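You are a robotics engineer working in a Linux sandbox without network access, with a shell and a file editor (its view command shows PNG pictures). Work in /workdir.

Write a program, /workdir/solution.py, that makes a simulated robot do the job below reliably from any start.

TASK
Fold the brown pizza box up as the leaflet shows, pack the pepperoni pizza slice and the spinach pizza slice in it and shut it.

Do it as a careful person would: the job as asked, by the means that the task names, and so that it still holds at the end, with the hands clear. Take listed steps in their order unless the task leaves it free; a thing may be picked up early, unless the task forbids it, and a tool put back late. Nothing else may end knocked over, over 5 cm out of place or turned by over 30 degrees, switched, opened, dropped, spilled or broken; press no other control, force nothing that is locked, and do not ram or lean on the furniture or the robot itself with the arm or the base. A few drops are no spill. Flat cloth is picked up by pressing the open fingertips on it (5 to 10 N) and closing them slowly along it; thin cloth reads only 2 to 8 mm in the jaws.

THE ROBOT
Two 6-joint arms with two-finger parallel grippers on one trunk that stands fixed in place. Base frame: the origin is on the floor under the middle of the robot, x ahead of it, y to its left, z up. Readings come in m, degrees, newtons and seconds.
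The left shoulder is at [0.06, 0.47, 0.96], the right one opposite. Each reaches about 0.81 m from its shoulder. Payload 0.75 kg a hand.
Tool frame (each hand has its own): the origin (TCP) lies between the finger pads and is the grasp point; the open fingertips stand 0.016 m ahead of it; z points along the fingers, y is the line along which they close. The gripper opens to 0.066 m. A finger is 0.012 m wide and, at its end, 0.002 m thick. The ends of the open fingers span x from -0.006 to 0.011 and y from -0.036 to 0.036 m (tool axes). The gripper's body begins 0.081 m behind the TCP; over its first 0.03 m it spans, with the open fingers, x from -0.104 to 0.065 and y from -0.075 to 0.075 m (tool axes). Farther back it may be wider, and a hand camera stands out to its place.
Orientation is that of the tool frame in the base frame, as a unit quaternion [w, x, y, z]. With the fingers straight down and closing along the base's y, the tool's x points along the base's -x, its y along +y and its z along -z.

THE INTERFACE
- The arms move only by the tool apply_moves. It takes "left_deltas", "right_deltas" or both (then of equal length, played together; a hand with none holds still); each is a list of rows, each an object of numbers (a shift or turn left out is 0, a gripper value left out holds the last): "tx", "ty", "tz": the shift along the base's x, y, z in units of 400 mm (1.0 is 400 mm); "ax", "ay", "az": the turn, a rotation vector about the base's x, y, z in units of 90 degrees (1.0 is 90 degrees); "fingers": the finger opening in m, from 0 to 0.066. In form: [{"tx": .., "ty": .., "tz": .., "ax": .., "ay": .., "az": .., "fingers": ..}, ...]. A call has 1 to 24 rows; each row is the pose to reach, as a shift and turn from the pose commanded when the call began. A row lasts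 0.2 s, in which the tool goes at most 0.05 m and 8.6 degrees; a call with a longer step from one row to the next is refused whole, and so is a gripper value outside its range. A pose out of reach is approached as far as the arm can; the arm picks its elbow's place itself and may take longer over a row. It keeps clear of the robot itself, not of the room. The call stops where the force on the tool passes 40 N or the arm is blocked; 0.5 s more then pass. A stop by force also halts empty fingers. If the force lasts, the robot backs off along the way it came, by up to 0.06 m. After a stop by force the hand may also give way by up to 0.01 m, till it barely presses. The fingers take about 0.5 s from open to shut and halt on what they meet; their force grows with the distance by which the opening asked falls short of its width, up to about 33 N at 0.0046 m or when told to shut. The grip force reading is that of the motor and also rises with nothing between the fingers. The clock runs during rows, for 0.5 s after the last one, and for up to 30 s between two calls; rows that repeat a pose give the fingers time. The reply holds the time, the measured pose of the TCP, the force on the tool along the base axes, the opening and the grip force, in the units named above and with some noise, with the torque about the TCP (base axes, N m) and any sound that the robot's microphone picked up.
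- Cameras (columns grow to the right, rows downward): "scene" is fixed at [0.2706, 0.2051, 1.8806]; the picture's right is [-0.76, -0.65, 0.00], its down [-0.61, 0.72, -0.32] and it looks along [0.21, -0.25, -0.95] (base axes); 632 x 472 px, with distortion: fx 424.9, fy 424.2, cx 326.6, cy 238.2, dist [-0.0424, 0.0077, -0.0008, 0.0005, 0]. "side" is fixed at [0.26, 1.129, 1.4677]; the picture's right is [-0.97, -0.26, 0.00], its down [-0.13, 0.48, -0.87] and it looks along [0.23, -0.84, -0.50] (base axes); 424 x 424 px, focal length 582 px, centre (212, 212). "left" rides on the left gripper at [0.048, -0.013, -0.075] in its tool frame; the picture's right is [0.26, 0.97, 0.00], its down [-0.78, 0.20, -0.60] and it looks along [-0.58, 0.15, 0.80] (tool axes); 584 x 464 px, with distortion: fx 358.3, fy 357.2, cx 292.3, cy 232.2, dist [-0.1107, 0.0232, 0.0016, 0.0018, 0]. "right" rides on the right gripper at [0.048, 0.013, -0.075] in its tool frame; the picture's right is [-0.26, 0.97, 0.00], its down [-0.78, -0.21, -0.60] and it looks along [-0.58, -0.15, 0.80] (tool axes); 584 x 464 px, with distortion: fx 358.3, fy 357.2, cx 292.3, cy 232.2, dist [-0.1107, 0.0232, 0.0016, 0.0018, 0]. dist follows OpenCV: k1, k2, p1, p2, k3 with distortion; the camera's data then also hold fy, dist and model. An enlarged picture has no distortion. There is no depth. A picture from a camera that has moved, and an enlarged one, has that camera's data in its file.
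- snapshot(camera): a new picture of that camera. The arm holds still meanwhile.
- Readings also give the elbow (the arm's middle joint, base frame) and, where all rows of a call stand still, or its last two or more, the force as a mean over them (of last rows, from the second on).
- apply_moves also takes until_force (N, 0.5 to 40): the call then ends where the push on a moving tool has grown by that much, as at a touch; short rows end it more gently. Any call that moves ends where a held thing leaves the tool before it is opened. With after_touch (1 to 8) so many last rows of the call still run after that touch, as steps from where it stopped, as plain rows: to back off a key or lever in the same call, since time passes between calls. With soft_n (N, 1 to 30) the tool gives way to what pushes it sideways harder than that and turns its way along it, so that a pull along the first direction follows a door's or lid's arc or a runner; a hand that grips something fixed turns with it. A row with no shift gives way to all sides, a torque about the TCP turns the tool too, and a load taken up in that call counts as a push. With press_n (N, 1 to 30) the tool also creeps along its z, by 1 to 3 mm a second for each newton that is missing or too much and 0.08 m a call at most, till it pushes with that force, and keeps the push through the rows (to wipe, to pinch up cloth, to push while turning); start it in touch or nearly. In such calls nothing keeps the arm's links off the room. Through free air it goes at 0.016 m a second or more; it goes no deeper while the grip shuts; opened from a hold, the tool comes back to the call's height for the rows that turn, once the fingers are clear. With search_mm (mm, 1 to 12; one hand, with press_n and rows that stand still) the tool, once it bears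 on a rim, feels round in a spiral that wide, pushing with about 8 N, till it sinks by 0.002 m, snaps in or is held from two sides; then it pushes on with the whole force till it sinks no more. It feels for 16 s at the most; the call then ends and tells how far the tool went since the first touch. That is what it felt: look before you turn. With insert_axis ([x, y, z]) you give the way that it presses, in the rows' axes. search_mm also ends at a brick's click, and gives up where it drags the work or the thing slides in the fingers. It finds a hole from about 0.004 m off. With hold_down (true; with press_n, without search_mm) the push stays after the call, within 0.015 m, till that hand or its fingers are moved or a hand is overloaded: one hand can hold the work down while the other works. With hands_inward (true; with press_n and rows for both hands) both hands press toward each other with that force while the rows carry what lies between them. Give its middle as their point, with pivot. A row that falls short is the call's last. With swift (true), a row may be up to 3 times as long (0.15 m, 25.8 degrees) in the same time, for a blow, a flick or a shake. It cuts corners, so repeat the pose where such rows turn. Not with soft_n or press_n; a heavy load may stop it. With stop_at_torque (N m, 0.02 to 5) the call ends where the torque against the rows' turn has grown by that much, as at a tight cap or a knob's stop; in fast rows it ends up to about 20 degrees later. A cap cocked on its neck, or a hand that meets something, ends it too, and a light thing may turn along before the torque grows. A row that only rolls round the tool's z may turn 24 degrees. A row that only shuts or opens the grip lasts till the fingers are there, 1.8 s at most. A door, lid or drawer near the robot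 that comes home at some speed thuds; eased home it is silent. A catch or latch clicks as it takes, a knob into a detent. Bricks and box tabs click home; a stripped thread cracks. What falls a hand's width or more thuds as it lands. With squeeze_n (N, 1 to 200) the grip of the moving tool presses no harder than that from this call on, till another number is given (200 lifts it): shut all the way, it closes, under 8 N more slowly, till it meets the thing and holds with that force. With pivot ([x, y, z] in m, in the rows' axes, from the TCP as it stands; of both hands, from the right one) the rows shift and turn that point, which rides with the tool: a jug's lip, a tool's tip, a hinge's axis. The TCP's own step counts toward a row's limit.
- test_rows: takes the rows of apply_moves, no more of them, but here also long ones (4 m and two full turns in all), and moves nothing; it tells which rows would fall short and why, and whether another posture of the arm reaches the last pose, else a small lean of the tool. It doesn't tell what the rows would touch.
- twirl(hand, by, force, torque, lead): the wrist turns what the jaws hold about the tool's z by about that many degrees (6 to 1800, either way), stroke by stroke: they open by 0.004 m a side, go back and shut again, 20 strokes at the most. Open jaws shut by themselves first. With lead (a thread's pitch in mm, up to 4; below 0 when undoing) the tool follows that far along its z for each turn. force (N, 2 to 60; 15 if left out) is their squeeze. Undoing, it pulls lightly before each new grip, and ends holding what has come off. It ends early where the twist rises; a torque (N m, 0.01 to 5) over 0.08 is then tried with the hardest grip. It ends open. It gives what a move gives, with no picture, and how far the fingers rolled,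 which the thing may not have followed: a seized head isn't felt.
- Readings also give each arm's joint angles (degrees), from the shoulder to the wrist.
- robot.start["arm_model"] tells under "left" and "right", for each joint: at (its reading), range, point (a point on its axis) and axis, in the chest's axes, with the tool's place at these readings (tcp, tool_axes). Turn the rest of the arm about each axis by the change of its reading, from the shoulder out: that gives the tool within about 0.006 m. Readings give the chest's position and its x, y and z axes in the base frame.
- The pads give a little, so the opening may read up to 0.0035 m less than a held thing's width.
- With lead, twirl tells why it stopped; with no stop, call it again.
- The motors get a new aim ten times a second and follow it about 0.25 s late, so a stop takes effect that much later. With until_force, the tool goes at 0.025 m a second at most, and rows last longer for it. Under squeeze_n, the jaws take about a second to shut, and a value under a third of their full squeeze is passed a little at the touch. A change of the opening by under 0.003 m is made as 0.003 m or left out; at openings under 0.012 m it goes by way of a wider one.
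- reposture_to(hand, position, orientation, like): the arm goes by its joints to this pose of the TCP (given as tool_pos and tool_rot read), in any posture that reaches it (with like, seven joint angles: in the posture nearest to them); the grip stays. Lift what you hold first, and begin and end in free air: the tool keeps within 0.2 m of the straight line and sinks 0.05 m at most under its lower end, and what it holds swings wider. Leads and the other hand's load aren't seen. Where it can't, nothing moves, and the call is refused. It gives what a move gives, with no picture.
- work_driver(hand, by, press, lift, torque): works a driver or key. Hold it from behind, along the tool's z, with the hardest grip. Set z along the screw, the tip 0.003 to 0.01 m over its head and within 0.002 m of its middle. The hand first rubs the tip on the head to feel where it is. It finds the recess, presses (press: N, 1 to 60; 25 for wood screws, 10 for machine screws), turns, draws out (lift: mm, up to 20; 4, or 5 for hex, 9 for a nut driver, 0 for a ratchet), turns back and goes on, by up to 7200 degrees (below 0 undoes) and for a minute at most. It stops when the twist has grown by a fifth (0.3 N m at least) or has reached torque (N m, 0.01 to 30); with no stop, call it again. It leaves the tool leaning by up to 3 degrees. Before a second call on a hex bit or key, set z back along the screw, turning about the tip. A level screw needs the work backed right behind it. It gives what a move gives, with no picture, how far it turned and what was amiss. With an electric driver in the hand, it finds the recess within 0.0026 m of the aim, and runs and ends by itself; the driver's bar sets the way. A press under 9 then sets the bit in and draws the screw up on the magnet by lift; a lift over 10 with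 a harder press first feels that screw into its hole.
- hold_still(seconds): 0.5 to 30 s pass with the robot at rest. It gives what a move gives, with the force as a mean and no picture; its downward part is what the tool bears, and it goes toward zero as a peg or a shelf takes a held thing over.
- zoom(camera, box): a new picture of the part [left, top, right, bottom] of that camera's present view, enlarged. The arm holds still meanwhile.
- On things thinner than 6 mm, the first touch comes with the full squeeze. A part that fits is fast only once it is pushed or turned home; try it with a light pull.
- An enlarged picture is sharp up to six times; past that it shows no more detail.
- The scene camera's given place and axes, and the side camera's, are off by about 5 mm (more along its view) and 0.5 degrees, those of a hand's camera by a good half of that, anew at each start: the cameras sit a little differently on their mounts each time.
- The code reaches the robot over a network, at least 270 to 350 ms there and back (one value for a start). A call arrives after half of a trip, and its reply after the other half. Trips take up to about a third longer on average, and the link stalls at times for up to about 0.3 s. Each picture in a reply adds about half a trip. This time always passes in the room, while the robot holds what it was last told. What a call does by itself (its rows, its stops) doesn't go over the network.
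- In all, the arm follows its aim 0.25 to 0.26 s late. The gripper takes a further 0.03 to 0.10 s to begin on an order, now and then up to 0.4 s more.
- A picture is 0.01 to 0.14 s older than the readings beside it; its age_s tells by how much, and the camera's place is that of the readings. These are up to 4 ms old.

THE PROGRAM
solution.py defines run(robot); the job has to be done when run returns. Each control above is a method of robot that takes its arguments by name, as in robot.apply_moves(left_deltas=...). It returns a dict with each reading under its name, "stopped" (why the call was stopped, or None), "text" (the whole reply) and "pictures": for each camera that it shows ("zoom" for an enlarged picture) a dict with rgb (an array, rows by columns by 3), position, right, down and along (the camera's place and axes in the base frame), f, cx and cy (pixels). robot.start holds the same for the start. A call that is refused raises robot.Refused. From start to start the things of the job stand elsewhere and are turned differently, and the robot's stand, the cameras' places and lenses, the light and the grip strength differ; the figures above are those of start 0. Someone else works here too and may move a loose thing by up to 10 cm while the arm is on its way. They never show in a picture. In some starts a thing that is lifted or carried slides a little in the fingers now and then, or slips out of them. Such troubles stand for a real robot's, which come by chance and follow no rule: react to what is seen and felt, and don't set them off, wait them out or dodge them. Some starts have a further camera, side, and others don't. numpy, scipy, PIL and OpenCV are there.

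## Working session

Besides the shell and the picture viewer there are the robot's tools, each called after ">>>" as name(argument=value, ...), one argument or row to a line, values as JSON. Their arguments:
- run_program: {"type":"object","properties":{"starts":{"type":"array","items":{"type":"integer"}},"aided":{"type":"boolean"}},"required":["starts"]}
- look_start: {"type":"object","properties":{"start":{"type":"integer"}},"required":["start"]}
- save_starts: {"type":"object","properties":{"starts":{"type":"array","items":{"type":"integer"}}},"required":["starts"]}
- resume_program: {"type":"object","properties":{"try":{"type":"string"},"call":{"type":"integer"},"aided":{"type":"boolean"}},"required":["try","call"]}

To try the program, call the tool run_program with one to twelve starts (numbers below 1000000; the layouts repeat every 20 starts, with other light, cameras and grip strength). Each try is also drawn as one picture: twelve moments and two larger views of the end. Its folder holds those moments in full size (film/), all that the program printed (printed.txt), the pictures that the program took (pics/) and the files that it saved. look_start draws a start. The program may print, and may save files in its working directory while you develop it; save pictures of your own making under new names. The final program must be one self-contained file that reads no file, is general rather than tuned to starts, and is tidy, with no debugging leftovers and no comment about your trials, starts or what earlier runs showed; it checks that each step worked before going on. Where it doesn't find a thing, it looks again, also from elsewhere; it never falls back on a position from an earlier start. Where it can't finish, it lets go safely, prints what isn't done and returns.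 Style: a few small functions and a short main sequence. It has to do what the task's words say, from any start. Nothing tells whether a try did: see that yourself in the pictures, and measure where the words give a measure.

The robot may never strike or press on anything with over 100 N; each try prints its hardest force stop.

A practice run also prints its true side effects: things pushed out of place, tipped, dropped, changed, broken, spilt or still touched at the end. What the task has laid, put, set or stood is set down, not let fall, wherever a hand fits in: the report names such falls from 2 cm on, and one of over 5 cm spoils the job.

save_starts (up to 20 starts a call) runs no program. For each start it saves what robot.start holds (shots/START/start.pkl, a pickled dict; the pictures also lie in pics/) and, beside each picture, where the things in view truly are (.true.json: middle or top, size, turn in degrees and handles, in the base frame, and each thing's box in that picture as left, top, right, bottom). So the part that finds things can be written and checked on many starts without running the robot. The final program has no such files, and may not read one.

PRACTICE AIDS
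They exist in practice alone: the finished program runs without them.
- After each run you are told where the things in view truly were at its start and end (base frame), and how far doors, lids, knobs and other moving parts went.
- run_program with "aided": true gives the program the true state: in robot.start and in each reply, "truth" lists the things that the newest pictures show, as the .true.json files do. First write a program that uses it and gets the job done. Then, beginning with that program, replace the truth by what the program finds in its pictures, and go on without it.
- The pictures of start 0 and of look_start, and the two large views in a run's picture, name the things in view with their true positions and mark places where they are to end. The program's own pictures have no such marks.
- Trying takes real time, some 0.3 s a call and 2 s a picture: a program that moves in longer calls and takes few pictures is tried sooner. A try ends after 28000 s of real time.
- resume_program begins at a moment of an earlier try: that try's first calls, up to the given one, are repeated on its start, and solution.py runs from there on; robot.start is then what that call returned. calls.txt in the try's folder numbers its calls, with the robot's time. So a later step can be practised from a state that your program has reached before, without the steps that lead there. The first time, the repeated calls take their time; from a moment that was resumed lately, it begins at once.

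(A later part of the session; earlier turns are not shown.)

```bash
cd /workdir && cat src/c_sight.py; cat dev/dbg2.py dev/s12.py dev/e30.py dev/e32.py; cat dev/mk2.sh dev/l.sh
```

```text
# ---------------------------------------------------------------- seeing

class View:
    """A picture without distortion, with the place of its camera."""

    def __init__(self, picture):
        self.R = Rotation.from_matrix(np.c_[picture['right'], picture['down'], picture['along']]).as_matrix()
        self.p = vec(*picture['position'])
        self.K = vec([picture['f'], 0, picture['cx'] - .5], [0, picture.get('fy', picture['f']), picture['cy'] - .5], [0, 0, 1])
        rgb = np.ascontiguousarray(picture['rgb'])
        if picture.get('dist') is not None:
            rgb = cv2.undistort(rgb, self.K, vec(*picture['dist']))
        self.rgb = np.moveaxis(gaussian_filter(rgb + 8., (.7, .7, 0)), 2, 0)
        r, g, b = self.rgb
        self.green = np.log(g * g / (r * b))
        black = (self.rgb.max(0) < .4 * np.percentile(r, 90)) & (self.green < .17) & (r < 1.25 * b)
        self.robot = cv2.morphologyEx(black.astype('u1'), cv2.MORPH_OPEN, np.ones((5, 5)))

    def project(self, points):
        ahead = (points - self.p) @ self.R
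        return ahead[..., :2] / np.maximum(ahead[..., 2:], .001) * np.diag(self.K)[:2] + self.K[:2, 2]

    def scale(self, points):
        """Pixels to a millimetre."""
        return self.K[0, 0] / 1000 / np.linalg.norm(points - self.p, axis=-1)

    def ground(self, pixel, height):
        ray = self.R @ np.linalg.solve(self.K, np.r_[pixel, 1])
        return self.p + ray * (height - self.p[2]) / ray[2]


def sample(image, pixels, outside=0.):
    return map_coordinates(image, [pixels[..., 1], pixels[..., 0]], output=float, order=1, cval=outside)


def outline(view, thing, gap=.004):
    """Points on a thing's silhouette, as weights on its corners, and the way out of it in the picture."""
    solids = thing.solids()
    corners, ends = np.vstack(solids), np.cumsum([len(solid) for solid in solids])
    pixels, mask, weights, normals = view.project(corners), np.zeros_like(view.robot), [], []
    for own in np.split(np.arange(len(corners)), ends[:-1]):
        hull = own[cv2.convexHull(pixels[own].astype('f4'), returnPoints=False)[:, 0]]
        cv2.fillConvexPoly(mask, np.round(pixels[hull] * 16).astype('i4'), 1, shift=4)
        for a, b in zip(hull, np.roll(hull, -1)):
            n = int(np.linalg.norm(corners[b] - corners[a]) / gap)
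            share, along = (np.arange(n) + .5) / max(n, 1), pixels[b] - pixels[a]
            weights.append(np.zeros((n, len(corners))))
            weights[-1][:, a], weights[-1][:, b] = 1 - share, share
            normals += [vec(along[1], -along[0]) / np.linalg.norm(along)] * n
    weights, normals = np.vstack(weights), vec(*normals)
    points = weights @ corners
    beyond = view.project(points) + normals * (1.5 + vec([0], [2], [4]) * view.scale(points))[..., None]
    free = (sample(mask, beyond, 1).max(0) < .5) & ((points - view.p) @ view.R[:, 2] > .05)
    return weights[free], normals[free]


def edges(view, thing, reach):
    """Seeks the thing's edges within some mm of its outline: weights, normals, pixels and the share that was found."""
    weights, normals = outline(view, thing)
    points = weights @ np.vstack(thing.solids())
    offsets = np.linspace(-1, 1, 41)
    ways = normals * (reach * view.scale(points) + 1)[:, None]
    lines = view.project(points)[:, None] + offsets[:, None] * ways[:, None]
    tint, half = thing.tint(*view.rgb), 1.5 * normals[:, None]
    fall = sample(tint, lines - half) - sample(tint, lines + half)
    hidden = np.maximum(sample(view.robot, lines - 2 * half, 1), sample(view.robot, lines + 2 * half, 1)) > 0
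    peak = (fall >= np.roll(fall, 1, 1)) & (fall >= np.roll(fall, -1, 1)) & (abs(offsets) < 1) & ~hidden
    score = np.minimum(fall, .4 + fall / 4) * peak * (1 - offsets ** 2 / 2)
    found, seen = score.max(1) > .07, ~hidden[:, 20]
    pixels = lines[np.arange(len(lines)), score.argmax(1)]
    return weights[found], normals[found], pixels[found], (found & seen).sum() / (seen.sum() + 5)


def misses(view, solids, found):
    """By how many mm the edges that were found lie off those of the solids."""
    weights, normals, pixels, _ = found
    points = weights @ np.vstack(solids)
    return ((view.project(points) - pixels) * normals).sum(1) / view.scale(points)


def search(view, thing, reach, turns):
    """Shifts the thing by up to reach, and turns it, to where its outline fits the picture best."""
    middle = np.vstack(thing.solids()).mean(0)
    cell = max(1., (3 if isinstance(thing, Box) else 1) * view.scale(middle))
    n = int(reach * 1000 * view.scale(middle) / cell)
    shrink = lambda image: cv2.resize(image, None, fx=1 / cell, fy=1 / cell, interpolation=cv2.INTER_AREA)
    slope = np.dstack(np.gradient(gaussian_filter(shrink(thing.tint(*view.rgb)), 1))[::-1])
    slope *= (cv2.dilate(shrink(view.robot), np.ones((3, 3))) == 0)[..., None] / (.05 + np.linalg.norm(slope, axis=2, keepdims=True))
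    slope, best = np.pad(slope, ((n + 2, n + 2), (n + 2, n + 2), (0, 0))), (-np.inf, thing)
    for angle in turns:
        x, y, _ = middle + turn_z(angle) @ (thing.point() - middle)
        turned = thing.at(x, y, thing.yaw + angle)
        weights, normals = outline(view, turned, .008)
        cells = (view.project(weights @ np.vstack(turned.solids())) / cell).astype(int) + 1
        fit = np.zeros((2 * n + 1, 2 * n + 1))
        for (u, v), normal in zip(cells + 1, normals):
            fit -= slope[v:v + 2 * n + 1, u:u + 2 * n + 1] @ normal
        if fit.max() > best[0]:
            shift = (vec(*np.unravel_index(fit.argmax(), fit.shape))[::-1] - n) * cell
            dx, dy, _ = view.ground(view.project(middle) + shift, middle[2]) - middle
            best = fit.max(), turned.at(x + dx, y + dy, turned.yaw)
    return best[1]


def refine(view, thing, folds=(), reaches=(8, 5, 3, 2)):
    """Fits the thing's place, and these folds, to the edges; also gives the share of its outline that fits."""
    def varied(v):
        moved = thing.at(thing.x + v[0] / 1000, thing.y + v[1] / 1000, thing.yaw + v[2])
        return moved.bent({panel: thing.angle(panel) + change for panel, change in zip(folds, v[3:])})

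    v = np.zeros(3 + len(folds))
    for reach in reaches:
        found = edges(view, varied(v), reach)
        v = least_squares(lambda v: np.r_[misses(view, varied(v).solids(), found), v / 20], v, loss='cauchy', f_scale=reach / 4).x
    return varied(v), found[3]


def place_camera(arm, view):
    """Puts a hand's picture where the arm's flaws, as far as they are known, say that it was taken."""
    joints, offset, axes = view.mount
    p, R, _ = arm.true(joints)
    view.p, view.R = p + R @ (offset + arm.flaws[11:14] / 1000), R @ turn(arm.flaws[14:]) @ axes


def fit_flaws(arm, sights, reach):
    """Fits the arm's flaws to its pictures of the box; each sight is a picture, the box, and the box as it shows."""
    matches = [(view, box.solids(), edges(view, shown, reach)) for view, box, shown in sights]

    def errors(flaws):
        arm.flaws = flaws
        for view, _, _ in matches:
            place_camera(arm, view)
        miss = np.concatenate([misses(*match) for match in matches]) / (reach / 4)
        return np.r_[np.arcsinh(miss) / 3, flaws / FLAWS]

    errors(least_squares(errors, arm.flaws, x_scale=FLAWS).x)
    return [found[3] for _, _, found in matches]


def fit_scene_camera(view, box):
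    """The shift and the turn about the box that bring the scene camera to the right height and slant."""
    p, R, pivot, v = view.p, view.R, box.point(), np.zeros(6)

    def errors(v):
        Q = turn(v[3:])
        view.p, view.R = pivot + Q @ (p - pivot) + v[:3] / 1000, Q @ R
        return np.r_[np.arcsinh(misses(view, box.solids(), found) / (reach / 4)) / 3, v / [5, 5, 10, .5, .5, .5]]

    for reach in (6, 3, 2):
        found = edges(view, box, reach)
        v = least_squares(errors, v).x
        errors(v)
    return view.p, view.R @ R.T

# ================= debug layer
import json, pickle, builtins, base64, zlib, time
np.set_printoptions(precision=3, suppress=True, linewidth=200)
_log = open('log.txt', 'w'); _n = [0]; _last = {}
def print(*a): builtins.print(*a, file=_log, flush=True)
def _key(n): return {'lid flap': 'flap'}.get(n, n).replace('lid wing', 'wing')
def truth(r): return {_key(t['name'].replace('brown pizza box ', '')): t for t in r.get('truth', [])}
def angles(r): return {n: t['now'] for n, t in truth(r).items() if 'now' in t}
def short(f): return ' '.join(f"{''.join(w[0] for w in n.split())}={v:.0f}" for n, v in sorted(f.items()) if abs(v) > 2)
_ask = Body.ask
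def ask(self, control, **k):
    _n[0] += 1; r = _ask(self, control, **k)
    if 'left_tool_pos' in r: _last.update(r)
    _last['reply'] = r
    if r.get('stopped'): print('STOP', _n[0], r['stopped'])
    if 'heard' in r['text']: print('HEARD', _n[0], re.findall('heard:.*', r['text']))
    return r
Body.ask = ask
def dzoom(job, cam, p, size):
    pics = job.body.robot.start['pictures'] | _cams; cam = cam if cam in pics else 'scene'; pic = pics[cam]
    d = vec(*p) - pic['position']; z = d @ pic['along']
    u = pic['cx'] + pic['f'] * (d @ pic['right']) / z; v = pic['cy'] + pic['f'] * (d @ pic['down']) / z
    H, W = (424, 424) if cam == 'side' else (472, 632); w = min(pic['f'] * size / z / 2, W / 2); h = w * H / W
    u = np.clip(u, w, W - w); v = np.clip(v, h, H - h)
    return job.body.ask('zoom', camera=cam, box=[int(u - w), int(v - h), int(u + w), int(v + h)])
_cams = {}; _shown = {}
def mark(job, tag, *cams, at=(0, 0, 70), size=.4):
    r = dzoom(job, 'side', job.box.point(*at), size); t = truth(r); b = t.get('brown pizza box'); f = angles(r)
    new = {n: v for n, v in f.items() if abs(v - _shown.get(n, 0)) > 1.5}; _shown.update(new)
    hs = ' '.join(f"{h.name[0]}{((h.pose.p - h.aim.p) * 1000).round().astype(int)}F{vec(*_last.get(h.name + '_wrist_force', [0])).round().astype(int)}w{h.width * 1000:.0f}" for h in job.body.hands if abs(h.aim.p[1]) < .55)
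    print(f'[{_n[0]}] {tag}:', short({n: v + 1e-9 for n, v in new.items()}), b and (b['centre'][:2], round(b['yaw'] % 360 - 360 * (b['yaw'] % 360 > 200) - 180), b['tilt']), hs)
    if globals().get('JOINTLOG'): h = job.left; print('   q', h.q.round(1), 'sent-q', (h.solve(Pose(*h.true(h.q)[:2]), h.q) * 0 + (_ik(h, h.sent) - h.q)).round(2), 'meas-q', (h.joints - h.q).round(2), h.drift.round(1))
    for c in cams: job.body.ask('snapshot', camera=c) if c != 'scene' else dzoom(job, 'scene', job.box.point(*at), size)
    return t
def true_look(job):
    r = dzoom(job, 'scene', job.box.point(0, -60, 20), .8); t = truth(r); b = t.get('brown pizza box')
    if b: job.box = job.box.at(*b['centre'][:2], job.box.yaw + (b['yaw'] - job.box.yaw) % 360 - 180)
    return t
def save(job, name):
    robot, job.body.robot = job.body.robot, None
    def plain(o):
        if isinstance(o, (Job, Body, Hand, Pose, Thing, View)) or type(o).__name__ == 'Eyes':
            if id(o) not in seen: seen[id(o)] = None; seen[id(o)] = type(o).__name__, {k: plain(v) for k, v in o.__dict__.items() if not (isinstance(o, View) and k in ('rgb', 'green', 'robot'))}
            return {'ref': id(o)}
        if isinstance(o, (list, tuple)): return type(o)(plain(v) for v in o)
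        if isinstance(o, dict): return {k: plain(v) for k, v in o.items()}
        return o
    seen = {}; root = plain(job); job.body.robot = robot
    cams = {n: {k: v for k, v in p.items() if k != 'rgb'} for n, p in (robot.start['pictures'] | _cams).items()}
    pickle.dump((root, seen, cams), open(f'{name}.pkl', 'wb')); print('SAVED', name, 'at call', _n[0])
def restore(robot, blob):
    root, seen, cams = pickle.loads(zlib.decompress(base64.b64decode(blob))); _cams.update(cams)
    objs = {i: object.__new__(globals()[c]) for i, (c, _) in seen.items()}
    def real(o):
        if isinstance(o, dict): return objs[o['ref']] if list(o) == ['ref'] else {k: real(v) for k, v in o.items()}
        return type(o)(real(v) for v in o) if isinstance(o, (list, tuple)) else o
    for i, (_, d) in seen.items(): objs[i].__dict__.update(real(d))
    job = real(root); job.body.robot = robot
    return job
def _ik(h, pose):
    f, h.flaws = h.flaws, np.zeros(17); q = h.solve(pose, h.q); h.flaws = f; return h.q * np.nan if q is None else q
FL={'left': [0.36, 0.51, -0.48, -0.64, -0.85, -0.74, -2.79, 0.82, 1.75, -0.39, 0.39, -1.37, 1.48, -0.54, -0.01, 0.27, 0.06], 'right': [0.7, 0.79, 0.05, -2.39, 0.28, 0.84, 2.34, 2.56, 2.47, 0.1, -0.4, 2.59, -0.1, 1.92, -0.05, 0.32, 0.01]}
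CAMS={'scene': {'position': [0.2638, 0.0245, 1.9425], 'right': [-0.1488, -0.9889, 0.0], 'down': [-0.9663, 0.1454, -0.2123], 'along': [0.2099, -0.0316, -0.9772], 'f': 590.1, 'cx': 326.6, 'cy': 238.2, 'fy': 589.1, 'dist': [-0.0424, 0.0077, -0.0008, 0.0005, 0.0], 'model': 'radial', 'age_s': 0.077}, 'right': {'position': [0.2691, -0.7155, 1.0952], 'right': [0.2565, 0.9664, 0.0133], 'down': [0.7887, -0.2173, 0.5752], 'along': [0.5587, -0.1371, -0.8179], 'f': 358.3, 'cx': 292.3, 'cy': 232.2, 'fy': 357.2, 'dist': [-0.1107, 0.0232, 0.0016, 0.0018, 0.0], 'model': 'radial', 'age_s': 0.039}, 'left': {'position': [0.2797, 0.1207, 1.0774], 'right': [-0.2557, 0.9666, 0.0174], 'down': [0.7818, 0.1962, 0.5919], 'along': [0.5688, 0.165, -0.8058], 'f': 358.3, 'cx': 292.3, 'cy': 232.2, 'fy': 357.2, 'dist': [-0.1107, 0.0232, 0.0016, 0.0018, 0.0], 'model': 'radial', 'age_s': 0.046}, 'side': {'position': [0.1618, 0.8284, 1.1904], 'right': [-0.9105, -0.4134, 0.0], 'down': [-0.1782, 0.3924, -0.9024], 'along': [0.3731, -0.8216, -0.4309], 'f': 473.8, 'cx': 212.0, 'cy': 212.0, 'age_s': 0.084}}
MODEL={'left': {'at': [51.53, 14.76, 0.0, 81.55, -0.02, 84.71, 51.39], 'range': [[-175.0, 175.0], [-104.0, 70.0], [0.0, 0.0], [2.0, 178.0], [-175.0, 175.0], [-105.0, 126.0], [-175.0, 175.0]], 'point': [[0.06, 0.47, -0.0481], [0.06, 0.47, 0.0], [0.06, 0.47, 0.0], [0.1434, 0.3651, 0.2749], [0.267, 0.2094, 0.253], [0.3288, 0.1316, 0.242], [0.3277, 0.1331, 0.1373]], 'axis': [[0.0, 0.0, -1.0], [0.783, 0.6221, 0.0], [0.0, 0.0, 0.0], [0.783, 0.6221, 0.0], [-0.6183, 0.7782, 0.1098], [0.783, 0.622, 0.0004], [0.0106, -0.0141, 0.9998]], 'slides': [False, False, False, False, False, False, False], 'tcp': [0.3268, 0.1344, 0.0423], 'tool_axes': [[-1.0, 0.0018, 0.0099], [0.0019, 0.9999, 0.014], [-0.0098, 0.0141, -0.9999]]},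 'right': {'at': [-45.04, 2.07, 0.0, 95.2, -0.16, 84.39, -44.95], 'range': [[-175.0, 175.0], [-104.0, 70.0], [0.0, 0.0], [2.0, 178.0], [-175.0, 175.0], [-105.0, 126.0], [-175.0, 175.0]], 'point': [[0.06, -0.47, -0.048], [0.06, -0.47, 0.0], [0.06, -0.47, 0.0], [0.1097, -0.5198, 0.2977], [0.2499, -0.6602, 0.2723], [0.32, -0.7304, 0.2597], [0.3176, -0.7284, 0.155]], 'axis': [[0.0, 0.0, 1.0], [0.7076, 0.7066, 0.0], [0.0, 0.0, 0.0], [0.7076, 0.7066, 0.0], [0.7009, -0.7019, -0.1266], [0.7074, 0.7068, -0.0028], [-0.0224, 0.0185, -0.9996]], 'slides': [False, False, False, False, False, False, False], 'tcp': [0.3156, -0.7267, 0.06], 'tool_axes': [[-0.9998, 0.0019, 0.0217], [0.0023, 0.9998, 0.0184], [-0.0216, 0.0185, -0.9996]]}}
def job12(robot):
    robot.start['arm_model']=MODEL; _cams.update(CAMS); job=Job(robot)
    for h in job.body.hands: h.flaws=vec(*FL[h.name]); h.restart(h.width)
    return job
JOINTLOG=1
def run(robot):
    job=restore(robot,BLOB)
    tuck_wings(job); save(job,'s14')
def tuck_flap(job):
    box=job.box; total=box.angle('back wall')+box.angle('lid')
    def brace(roll): return [[tips_at(box.point(0,-y,z),box.facing(90,50,roll),.06) for y,z in ((125,90),(115,43),(99,43))]]
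    def way(flip):
        def pose(total,s,h=19.5,pitch=37,opening=.04):
            now=box.swung(total); axes=now.place('lid')[0]@turn([-pitch,0,0])
            return tips_at(now.on('lid',0,-144.8-s,h),frame(axes[:,2],-flip*axes[:,1]),opening,flip)
        return [pose(total,225,-15),pose(total,218)],[pose(total,s) for s in (200,188,175)],[pose(t,175) for t in (163,169,173)],[pose(174,185,12,20,.045),pose(177,205,3,5,.055),pose(180,205,0,0,.055)]
    [back]=job.left.begin([brace(r) for r in (0,180)]); job.left.move(back,step=.015); mark(job,'braced')
    near,fold,lower,shut=job.right.begin([way(f) for f in FLIPS]); job.right.move(near,step=.02); mark(job,'near','right')
    for p in fold+lower+shut:
        job.body.follow({job.left:back[-1:],job.right:[p]},10); mark(job,f'{job.left.aim.push.round(1)} {job.right.aim.push.round(1)}')
    job.right.lift(); job.left.move([job.left.aim.away(),job.left.aim.away(back=.06)]); mark(job,'off')
def run(robot):
    job=restore(robot,BLOB); job.box=job.box.bent({'back wall':90,'lid':65}); job.right.free_air=.95
    tuck_flap(job)
    job.left.park()
    press(job,job.right,(0,65,52),-90,80,[0,180],.06,12); mark(job,'pressed'); job.right.lift(); job.right.park(); true_look(job); mark(job,'end','scene')
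#!/bin/bash
# mk2.sh [-s RUN state] [exp.py] -> solution.py with the debug layer
cd /workdir; blob=""
if [ "$1" = "-s" ]; then f=$(ls runs/$2*/$3.pkl | tail -1); blob=$(python3 -c "import base64,zlib;print('BLOB='+repr(base64.b64encode(zlib.compress(open('$f','rb').read())).decode()))"); shift 3; fi
( cat src/*.py dev/dbg2.py; echo "$blob"; for f in "$@"; do cat $f; done ) > solution.py; python3 -m py_compile solution.py
#!/bin/bash
cd /workdir; d=$(ls -dt runs/* | head -1); f=$(find $d -name log.txt); if [ -n "$1" ]; then sed -E "s/ ($1)=[-0-9.]+//g" $f; else cat $f; fi
```

```bash
cd /workdir && dev/l.sh && python3 dev/mont.py last 5 330 'pics/*zoom' && cat dev/mont.py
```

```text
[8] swung: bw=91 f=67 fw=89 iw=93 lbe=90 ls=89 lw=64 l=36 rbe=93 rs=89 rw=64 wt=87 ([0.408, 0.054], -182, 0) l[2 1 0]F[-19  10   1]w66 r[-1  0  0]F[ 0  0 21]w62
   q [26.7 55.6 45.8 53.6 86.  96.5] sent-q [ 0.12 -0.36 -0.93  0.59  0.27  0.15] meas-q [-0.09  0.41 -0.73 -0.12  0.25  0.41] [ 1.  1. -1.  1.  1.  1.]
[10] free:  ([0.408, 0.054], -182, 0) l[2 1 0]F[-6  3  2]w66 r[0 0 2]F[10  7 -2]w36
   q [26.7 55.6 45.8 53.6 86.  96.5] sent-q [ 0.12 -0.36 -0.93  0.59  0.27  0.15] meas-q [-0.09  0.41 -0.83 -0.12  0.25  0.51] [ 1.  1. -1.  1.  1.  1.]
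[13] beside:  ([0.408, 0.054], -182, 0) l[2 0 0]F[-5  4  1]w66 r[1 1 2]F[ -3 -10   2]w0
   q [26.7 55.6 45.8 53.6 86.  96.5] sent-q [ 0.12 -0.36 -0.93  0.59  0.27  0.15] meas-q [-0.09  0.41 -0.83 -0.02  0.25  0.51] [ 1.  1. -1.  1.  1.  1.]
[16] (128, np.float64(0.5)): l=41 ([0.408, 0.053], -183, 0) l[-1  0  0]F[-17  10   1]w52 r[1 3 2]F[ -4 -10   2]w0
   q [26.8 58.6 40.6 54.  91.3 98.2] sent-q [ 0.78 -0.33 -0.8   0.65  0.61  0.15] meas-q [ 0.02 -0.39  0.82  0.28 -0.21 -0.21] [ 1.  1. -1.  1.  1.  1.]
[18] (128, np.float64(1.0)):  ([0.429, 0.025], -179, 0) l[-18 -12  -1]F[-19  10   1]w39 r[24 -9  4]F[ -4 -10   1]w0
   q [ 26.9  62.1  34.3  54.8  96.8 100.4] sent-q [ 2.09 -0.28 -0.57  0.8   1.23  0.14] meas-q [ 1.93  0.01  0.53  0.23  0.85 -0.02] [ 1.  1. -1.  1.  1.  1.]
[20] (140, 1): lbe=92 lw=62 l=43 rw=62 ([0.433, 0.007], -179, 0) l[-12 -10  10]F[-15  12   8]w38 r[21 -9  9]F[ 2 11 -2]w0
   q [ 28.3  66.5  30.1  56.4  94.8 107.1] sent-q [ 2.19 -0.27 -0.57  0.81  0.75  0.13] meas-q [ 1.21 -0.31 -0.41  1.36  1.12 -0.73] [ 1.  1. -1.  1. -1.  1.]
[22] (152, 1): lbe=102 lw=53 l=46 rbe=102 rw=54 ([0.436, -0.009], -182, 0) l[-8 -7 18]F[-6  9 16]w38 r[15 -5  6]F[-2  1  5]w0
   q [ 29.2  67.7  32.6  57.5  89.9 110.4] sent-q [ 2.26 -0.23  0.32  0.75  0.78  0.14] meas-q [ 0.55 -0.89 -0.51  2.08  1.5  -1.28] [ 1.  1.  1.  1. -1.  1.]
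[24] (152, 0): lbe=95 lw=49 l=48 rbe=95 rw=49 ([0.451, -0.023], -184, 0) l[-2 -2  2]F[ 20 -11  -3]w66 r[1 0 3]F[ 4 10 -6]w0
   q [ 29.4  61.8  42.8  55.8  80.3 104.1] sent-q [ 0.12 -2.33 -0.04  0.04 -0.21 -0.16] meas-q [ 0.33 -0.02 -0.38  0.02  0.23 -0.27] [ 1. -1.  1. -1. -1. -1.]
[28] lowered: lbe=93 rbe=93 ([0.453, -0.025], -185, 0) l[ 2 -1 10]F[ 7 -2  9]w65 r[0 0 1]F[ 3  9 -5]w0
   q [ 29.7  62.4  43.7  56.3  78.3 104.7] sent-q [ 0.12 -0.39 -0.04  0.59 -0.2   0.15] meas-q [-0.15 -0.59 -0.33  0.93  0.14 -0.76] [ 1.  1.  1.  1. -1.  1.]
[31] off: bw=72 lbe=88 lw=51 l=34 rw=51 ([0.456, -0.027], -187, 0) l[ 2  3 -2]F[ 0  0 -6]w66 r[0 0 2]F[ 2  8 -5]w0
   q [ 25.   58.8  43.9  55.1  84.  104.8] sent-q [-0.12 -2.29 -0.92  0.04  0.26  0.14] meas-q [-0.28  0.2  -0.12 -0.06  0.02 -0.09] [-1. -1. -1. -1.  1.  1.]
SAVED s14 at call 31
/workdir/runs/058_start12 11
#!/usr/bin/env python3
"""mont.py RUN [cols] [scale] pattern... -> pics/m.png"""
import sys,glob,os
from PIL import Image,ImageDraw
run=sorted(glob.glob(f'/workdir/runs/{sys.argv[1]}*'))[-1] if sys.argv[1]!='last' else sorted(glob.glob('/workdir/runs/*'),key=os.path.getmtime)[-1]
cols=int(sys.argv[2]); w=int(sys.argv[3])
fs=[]
for p in sys.argv[4:] or ['pics/*']:
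    fs+=[f for f in sorted(glob.glob(f'{run}/{p}.png')) if '000_' not in f]
fs=sorted(set(fs))
h=w*3//4; rows=-(-len(fs)//cols)
W=Image.new('RGB',(w*cols,h*rows))
for i,f in enumerate(fs):
    m=Image.open(f).convert('RGB'); k=min(w/m.width,h/m.height); m=m.resize((int(m.width*k),int(m.height*k)),Image.LANCZOS)
    d=ImageDraw.Draw(m); d.rectangle([0,0,90,12],fill=0); d.text((2,0),os.path.basename(f)[:-4],fill=(255,255,0))
    W.paste(m,(w*(i%cols),h*(i//cols)))
W.save('/workdir/pics/m.png'); print(run,len(fs))
```

View /workdir/pics/m.png

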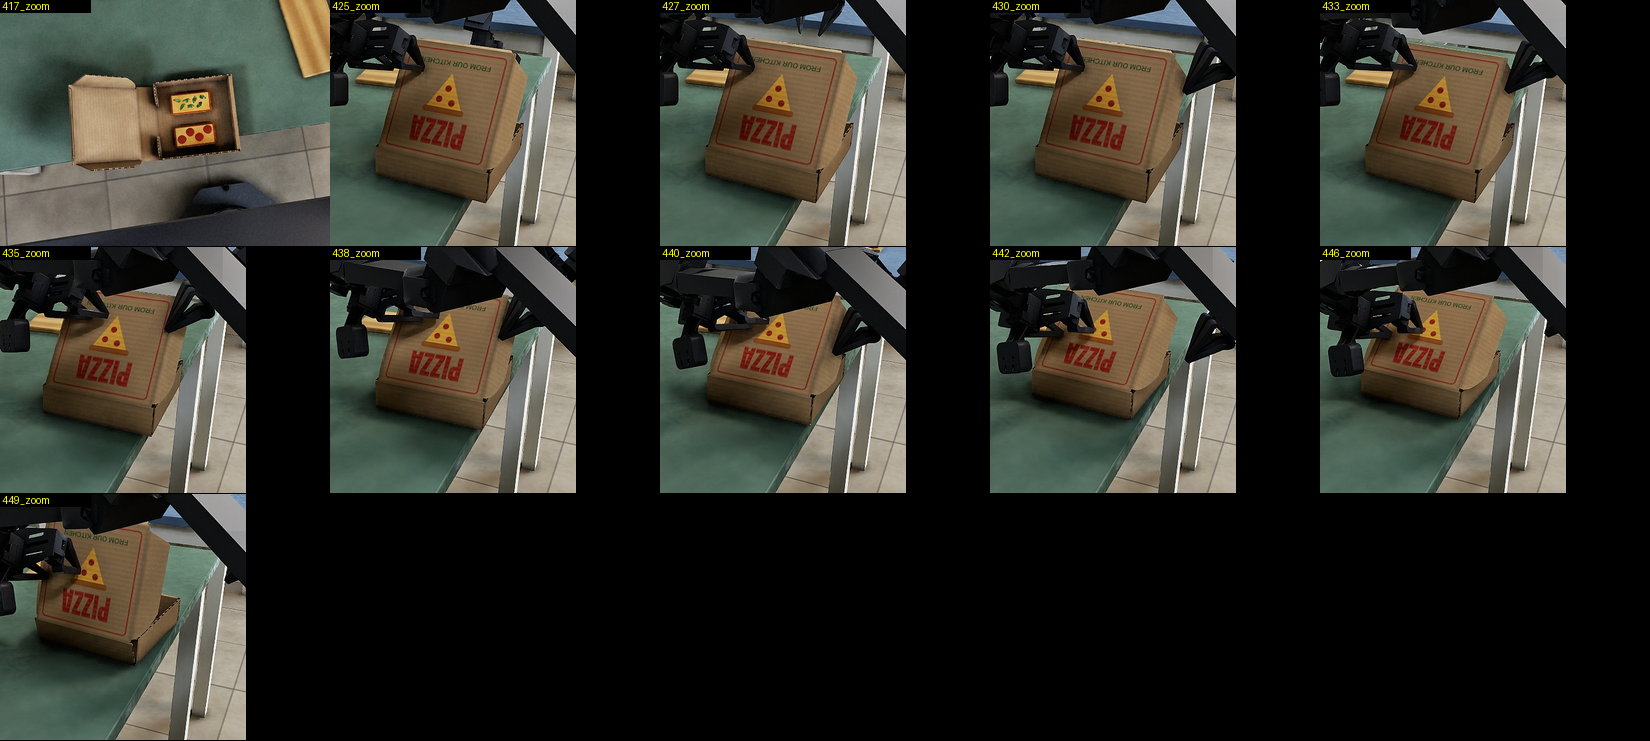

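```bash
cd /workdir; cat dev/e27.py dev/e28.py dev/e29.py dev/e31.py
```

```text
def pack(b, box, centre, az, X):
    def path(el, flip):
        def pose(c, az):
            R = frame(tilt(az, el), flip * Rz(az)[:, 1]); return at(c + R[:, 2] * .005 / -R[2, 2], R)[:2]
        take, put = pose(centre, az), pose(box.point(X, -5, 14), box.yaw - 90)
        return [lifted(take + (.066,), .06), take + (.066,), lifted(take + (None,), .09), lifted(put + (None,), .1), put, lifted(put + (None,), .1)]
    paths = [path(el, flip) for el in (75, 62, 50) for flip in (1, -1)]
    path = paths[begin(b, 'right', *paths)]
    b.move(right=path[0]); b.snap('right'); b.move(right=path[1], step=.015); show(b, 'down', ['right'])
    b.move(right=(None, None, 0.), options=dict(squeeze_n=4), hold=8); show(b, f'shut {b.right.grip}', ['right'])
    b.move(right=path[2], step=.015, carrying=True); show(b, f'up {b.right.grip}', ['right']); b.snap('right')
    b.move(right=path[3], step=.03, carrying=True); b.snap('right'); b.move(right=path[4], step=.012, carrying=True); show(b, f'put {b.right.grip}', ['right'])
    b.move(right=(None, None, .062), hold=3); b.move(right=path[5], step=.02); print([(t['centre'], t['yaw'], t['tilt']) for n, t in peek(b, box.point(0, 0, 0), .35, 'scene').items() if 'slice' in n])

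def swung(box, total):
    """the box with its lid brought round to this angle from lying flat"""
    wall = min(89, box.folds['back wall'] + (total - box.folds['back wall'] - box.folds['lid']) / 2)
    return box.set(folds={'back wall': wall, 'lid': total - wall})

def astride(box, total, j, el, out, flip, clear=0):
    """one finger on the lid and the other on the outside of a wing"""
    R, t = swung(box, total).place('lid'); psi = el + 90 - total; lean = R @ turn([0, -j * 25, 0])
    tool = frame(lean @ turn([-psi, 0, 0])[:, 2], flip * lean[:, 0])
    return at(t + R @ A([j * (82 + out), -280, 25 - clear - 6 * abs(np.sin(np.radians(psi)))]) / 1000, tool, .062, flip * j)

def tuck_wings(b, box):
    rest = box.folds['back wall'] + box.folds['lid']
    def far(flip):
        pose = lambda T, out, clear=0: astride(box, T, -1, min(45, T - 35), out, flip, clear)
        return [pose(rest, 30, 25)] + [pose(T, 30) for T in np.linspace(rest, 122, 6)], [pose(T, 0) for T in (124, 136, 146, 158)], [pose(158, 15, 10), pose(158, 20, 50)]
    def near(flip):
        def pose(T, out, clear=0):
            R, t = swung(box, T).place('lid'); return at(t + R @ A([83 + out, -280, 25 - clear]) / 1000, lean(box, -130, 50) @ Rz(90 - 90 * flip))
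        return [pose(122, 40, 30), pose(122, 30)], [pose(T, 0) for T in (124, 136, 146, 158)], [pose(158, 15, 10), pose(158, 20, 50)]
    paths = [far(1), far(-1)]; left = paths[begin(b, 'left', *(sum(p, []) for p in paths))]
    def tag(): show(b); peek(b, box.point(0, -40, 90), .4); b.zoom('scene', box.point(0, -40, 90), .4)
    b.move(left=left[0][0]); b.snap('left'); b.move(left=left[0], step=.02); tag()
    paths = [near(1), near(-1)]; right = paths[begin(b, 'right', *(sum(p, []) for p in paths))]
    b.move(right=right[0], step=.02); b.snap('right')
    b.move(left=left[1][0], right=right[1][0], step=.008); tag(); b.snap('right')
    b.move(left=left[1][1:3], right=right[1][1:3], step=.008); tag()
    b.move(left=left[1][3:], right=right[1][3:], step=.008); tag()
    b.move(left=left[2], right=right[2], step=.015); tag()

def run(robot):
    b,k=restore(robot,BLOB); box=Box(); box.__dict__=k['box']; box.folds['back wall']=28
    pack(b,box,A([.537,-.281,.763]),10,-39); pack(b,box,A([.672,-.264,.763]),3,39); park(b,'right'); look(b,box); save(b,'s13',box=box.__dict__)
    tuck_wings(b,box); park(b,'right'); park(b,'left'); look(b,box); save(b,'s14',box=box.__dict__)
def run(robot):
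    b=Bot(robot); box=Box(); t=truth(robot.start); box.c,B=boxframe(t); box.yaw=angle_of(B)[2]
    rng=np.random.default_rng(1); data=[]; P=box.c+P0@B.T
    sl=[A(v['centre']) for n,v in t.items() if 'slice' in n]
    for hand in ('right','left'):
        k=1 if hand=='left' else -1; arm=b.arms[hand]; n=0
        cam=A([.048,-k*.013,-.075]); along=unit([-.58,k*.15,.8]); right=unit([k*.26,.97,0]); down=np.cross(along,right)
        while n<(30 if hand=='right' else 26):
            board=hand=='right' and n>=22
            z=tilt(rng.uniform(0,360),rng.uniform(35,90)); R=frame(z,np.cross(z,rng.normal(size=3)))
            p=A([rng.uniform(.25,.7),rng.uniform(-.45,0) if board else rng.uniform(-.25,.5),rng.uniform(.84,.96)])
            d=((A(sl) if board else P)-p-R@cam)@R@np.c_[right,down,along]; u=d[:,:2]/d[:,2:]; vis=(d[:,2]>.05)&(d[:,2]<.4)&(abs(u[:,0])<.7)&(u[:,1]>-.55)&(u[:,1]<(.1 if board else .3))
            if vis.mean()<(.9 if board else .35) or (p+HULL@R.T)[:,2].min()<.83 or (p+HULL@R.T)[:,0].max()>.68: continue
            path=[(p+.02*rng.normal(size=3)*[1,1,0]+.04*UP,R,.066),(p,R,.066)]
            score,q=arm.posture(path)
            if score<1: continue
            try: begin(b,hand,path); b.move(**{hand:path})
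            except robot.Refused as e: print('refused',e); continue
            pic=b.snap(hand); n+=1
            data.append(dict(hand=hand,pic=pic,joints=arm.joints.copy(),raw=arm.raw,play=arm.play.copy(),q=arm.q.copy(),force=arm.force,torque=arm.torque,board=board))
        park(b,hand)
    b.zoom('scene',box.point(0,-85),.75); scene=b.reply['pictures']['zoom']
    pickle.dump(dict(data=data,truth=t,start={k:v for k,v in robot.start.items() if k!='pictures'},scene=scene),open('cal.pkl','wb'))
def run(robot):
    job=job12(robot); job.left.free_air=1.0
    job.box=Box(.406,.057,-182).bent({'back wall':28,'lid':18,'front wall':90,'wall top':88,'inner wall':92,'left side':89,'right side':89})
    for piece,X in ((Slice(.537,-.281,10,BOARD),39),(Slice(.672,-.264,3,BOARD),-39)):
        pack(job,piece,X); t=mark(job,'packed','scene'); print([(v['centre'],v['yaw'],v['tilt']) for n,v in t.items() if 'slice' in n])
    job.right.park(); true_look(job); save(job,'s13')
    leave=tuck_wings(job); job.leave=leave; save(job,'s14')
def resync(job,robot):
    for h in job.body.hands: h.read(robot.start); h.restart(h.aim.fingers)
def run(robot):
    job=restore(robot,BLOB)
    for h in job.body.hands: h.read(robot.start); h.restart(h.aim.fingers)
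    L,R=job.left,job.right
    for h,push in ((L,vec(-6.1,-2.2,-4.7)),(R,vec(4.8,.8,2.2))): h.sent=h.command(h.aim.but(push=push)); h.aim=h.aim.but(push=push)
    job.body.move({L:[L.aim.but(push=vec(0,0,-1),p=L.aim.p+[.012,0,-.002])],R:[R.aim.but(push=0*UP,p=R.aim.p+[-.03,0,.012])]},step=.005); mark(job,'unpinched')
    R.move(R.aim.away(.02,.08)); mark(job,'right off')
    L.move([L.aim.but(push=0*UP,p=L.aim.p+[.01,.01,.03]),L.aim.away(.04,.06)],step=.006); mark(job,'left off')
    R.park(); L.park(); true_look(job); mark(job,'parked'); save(job,'s15')
```

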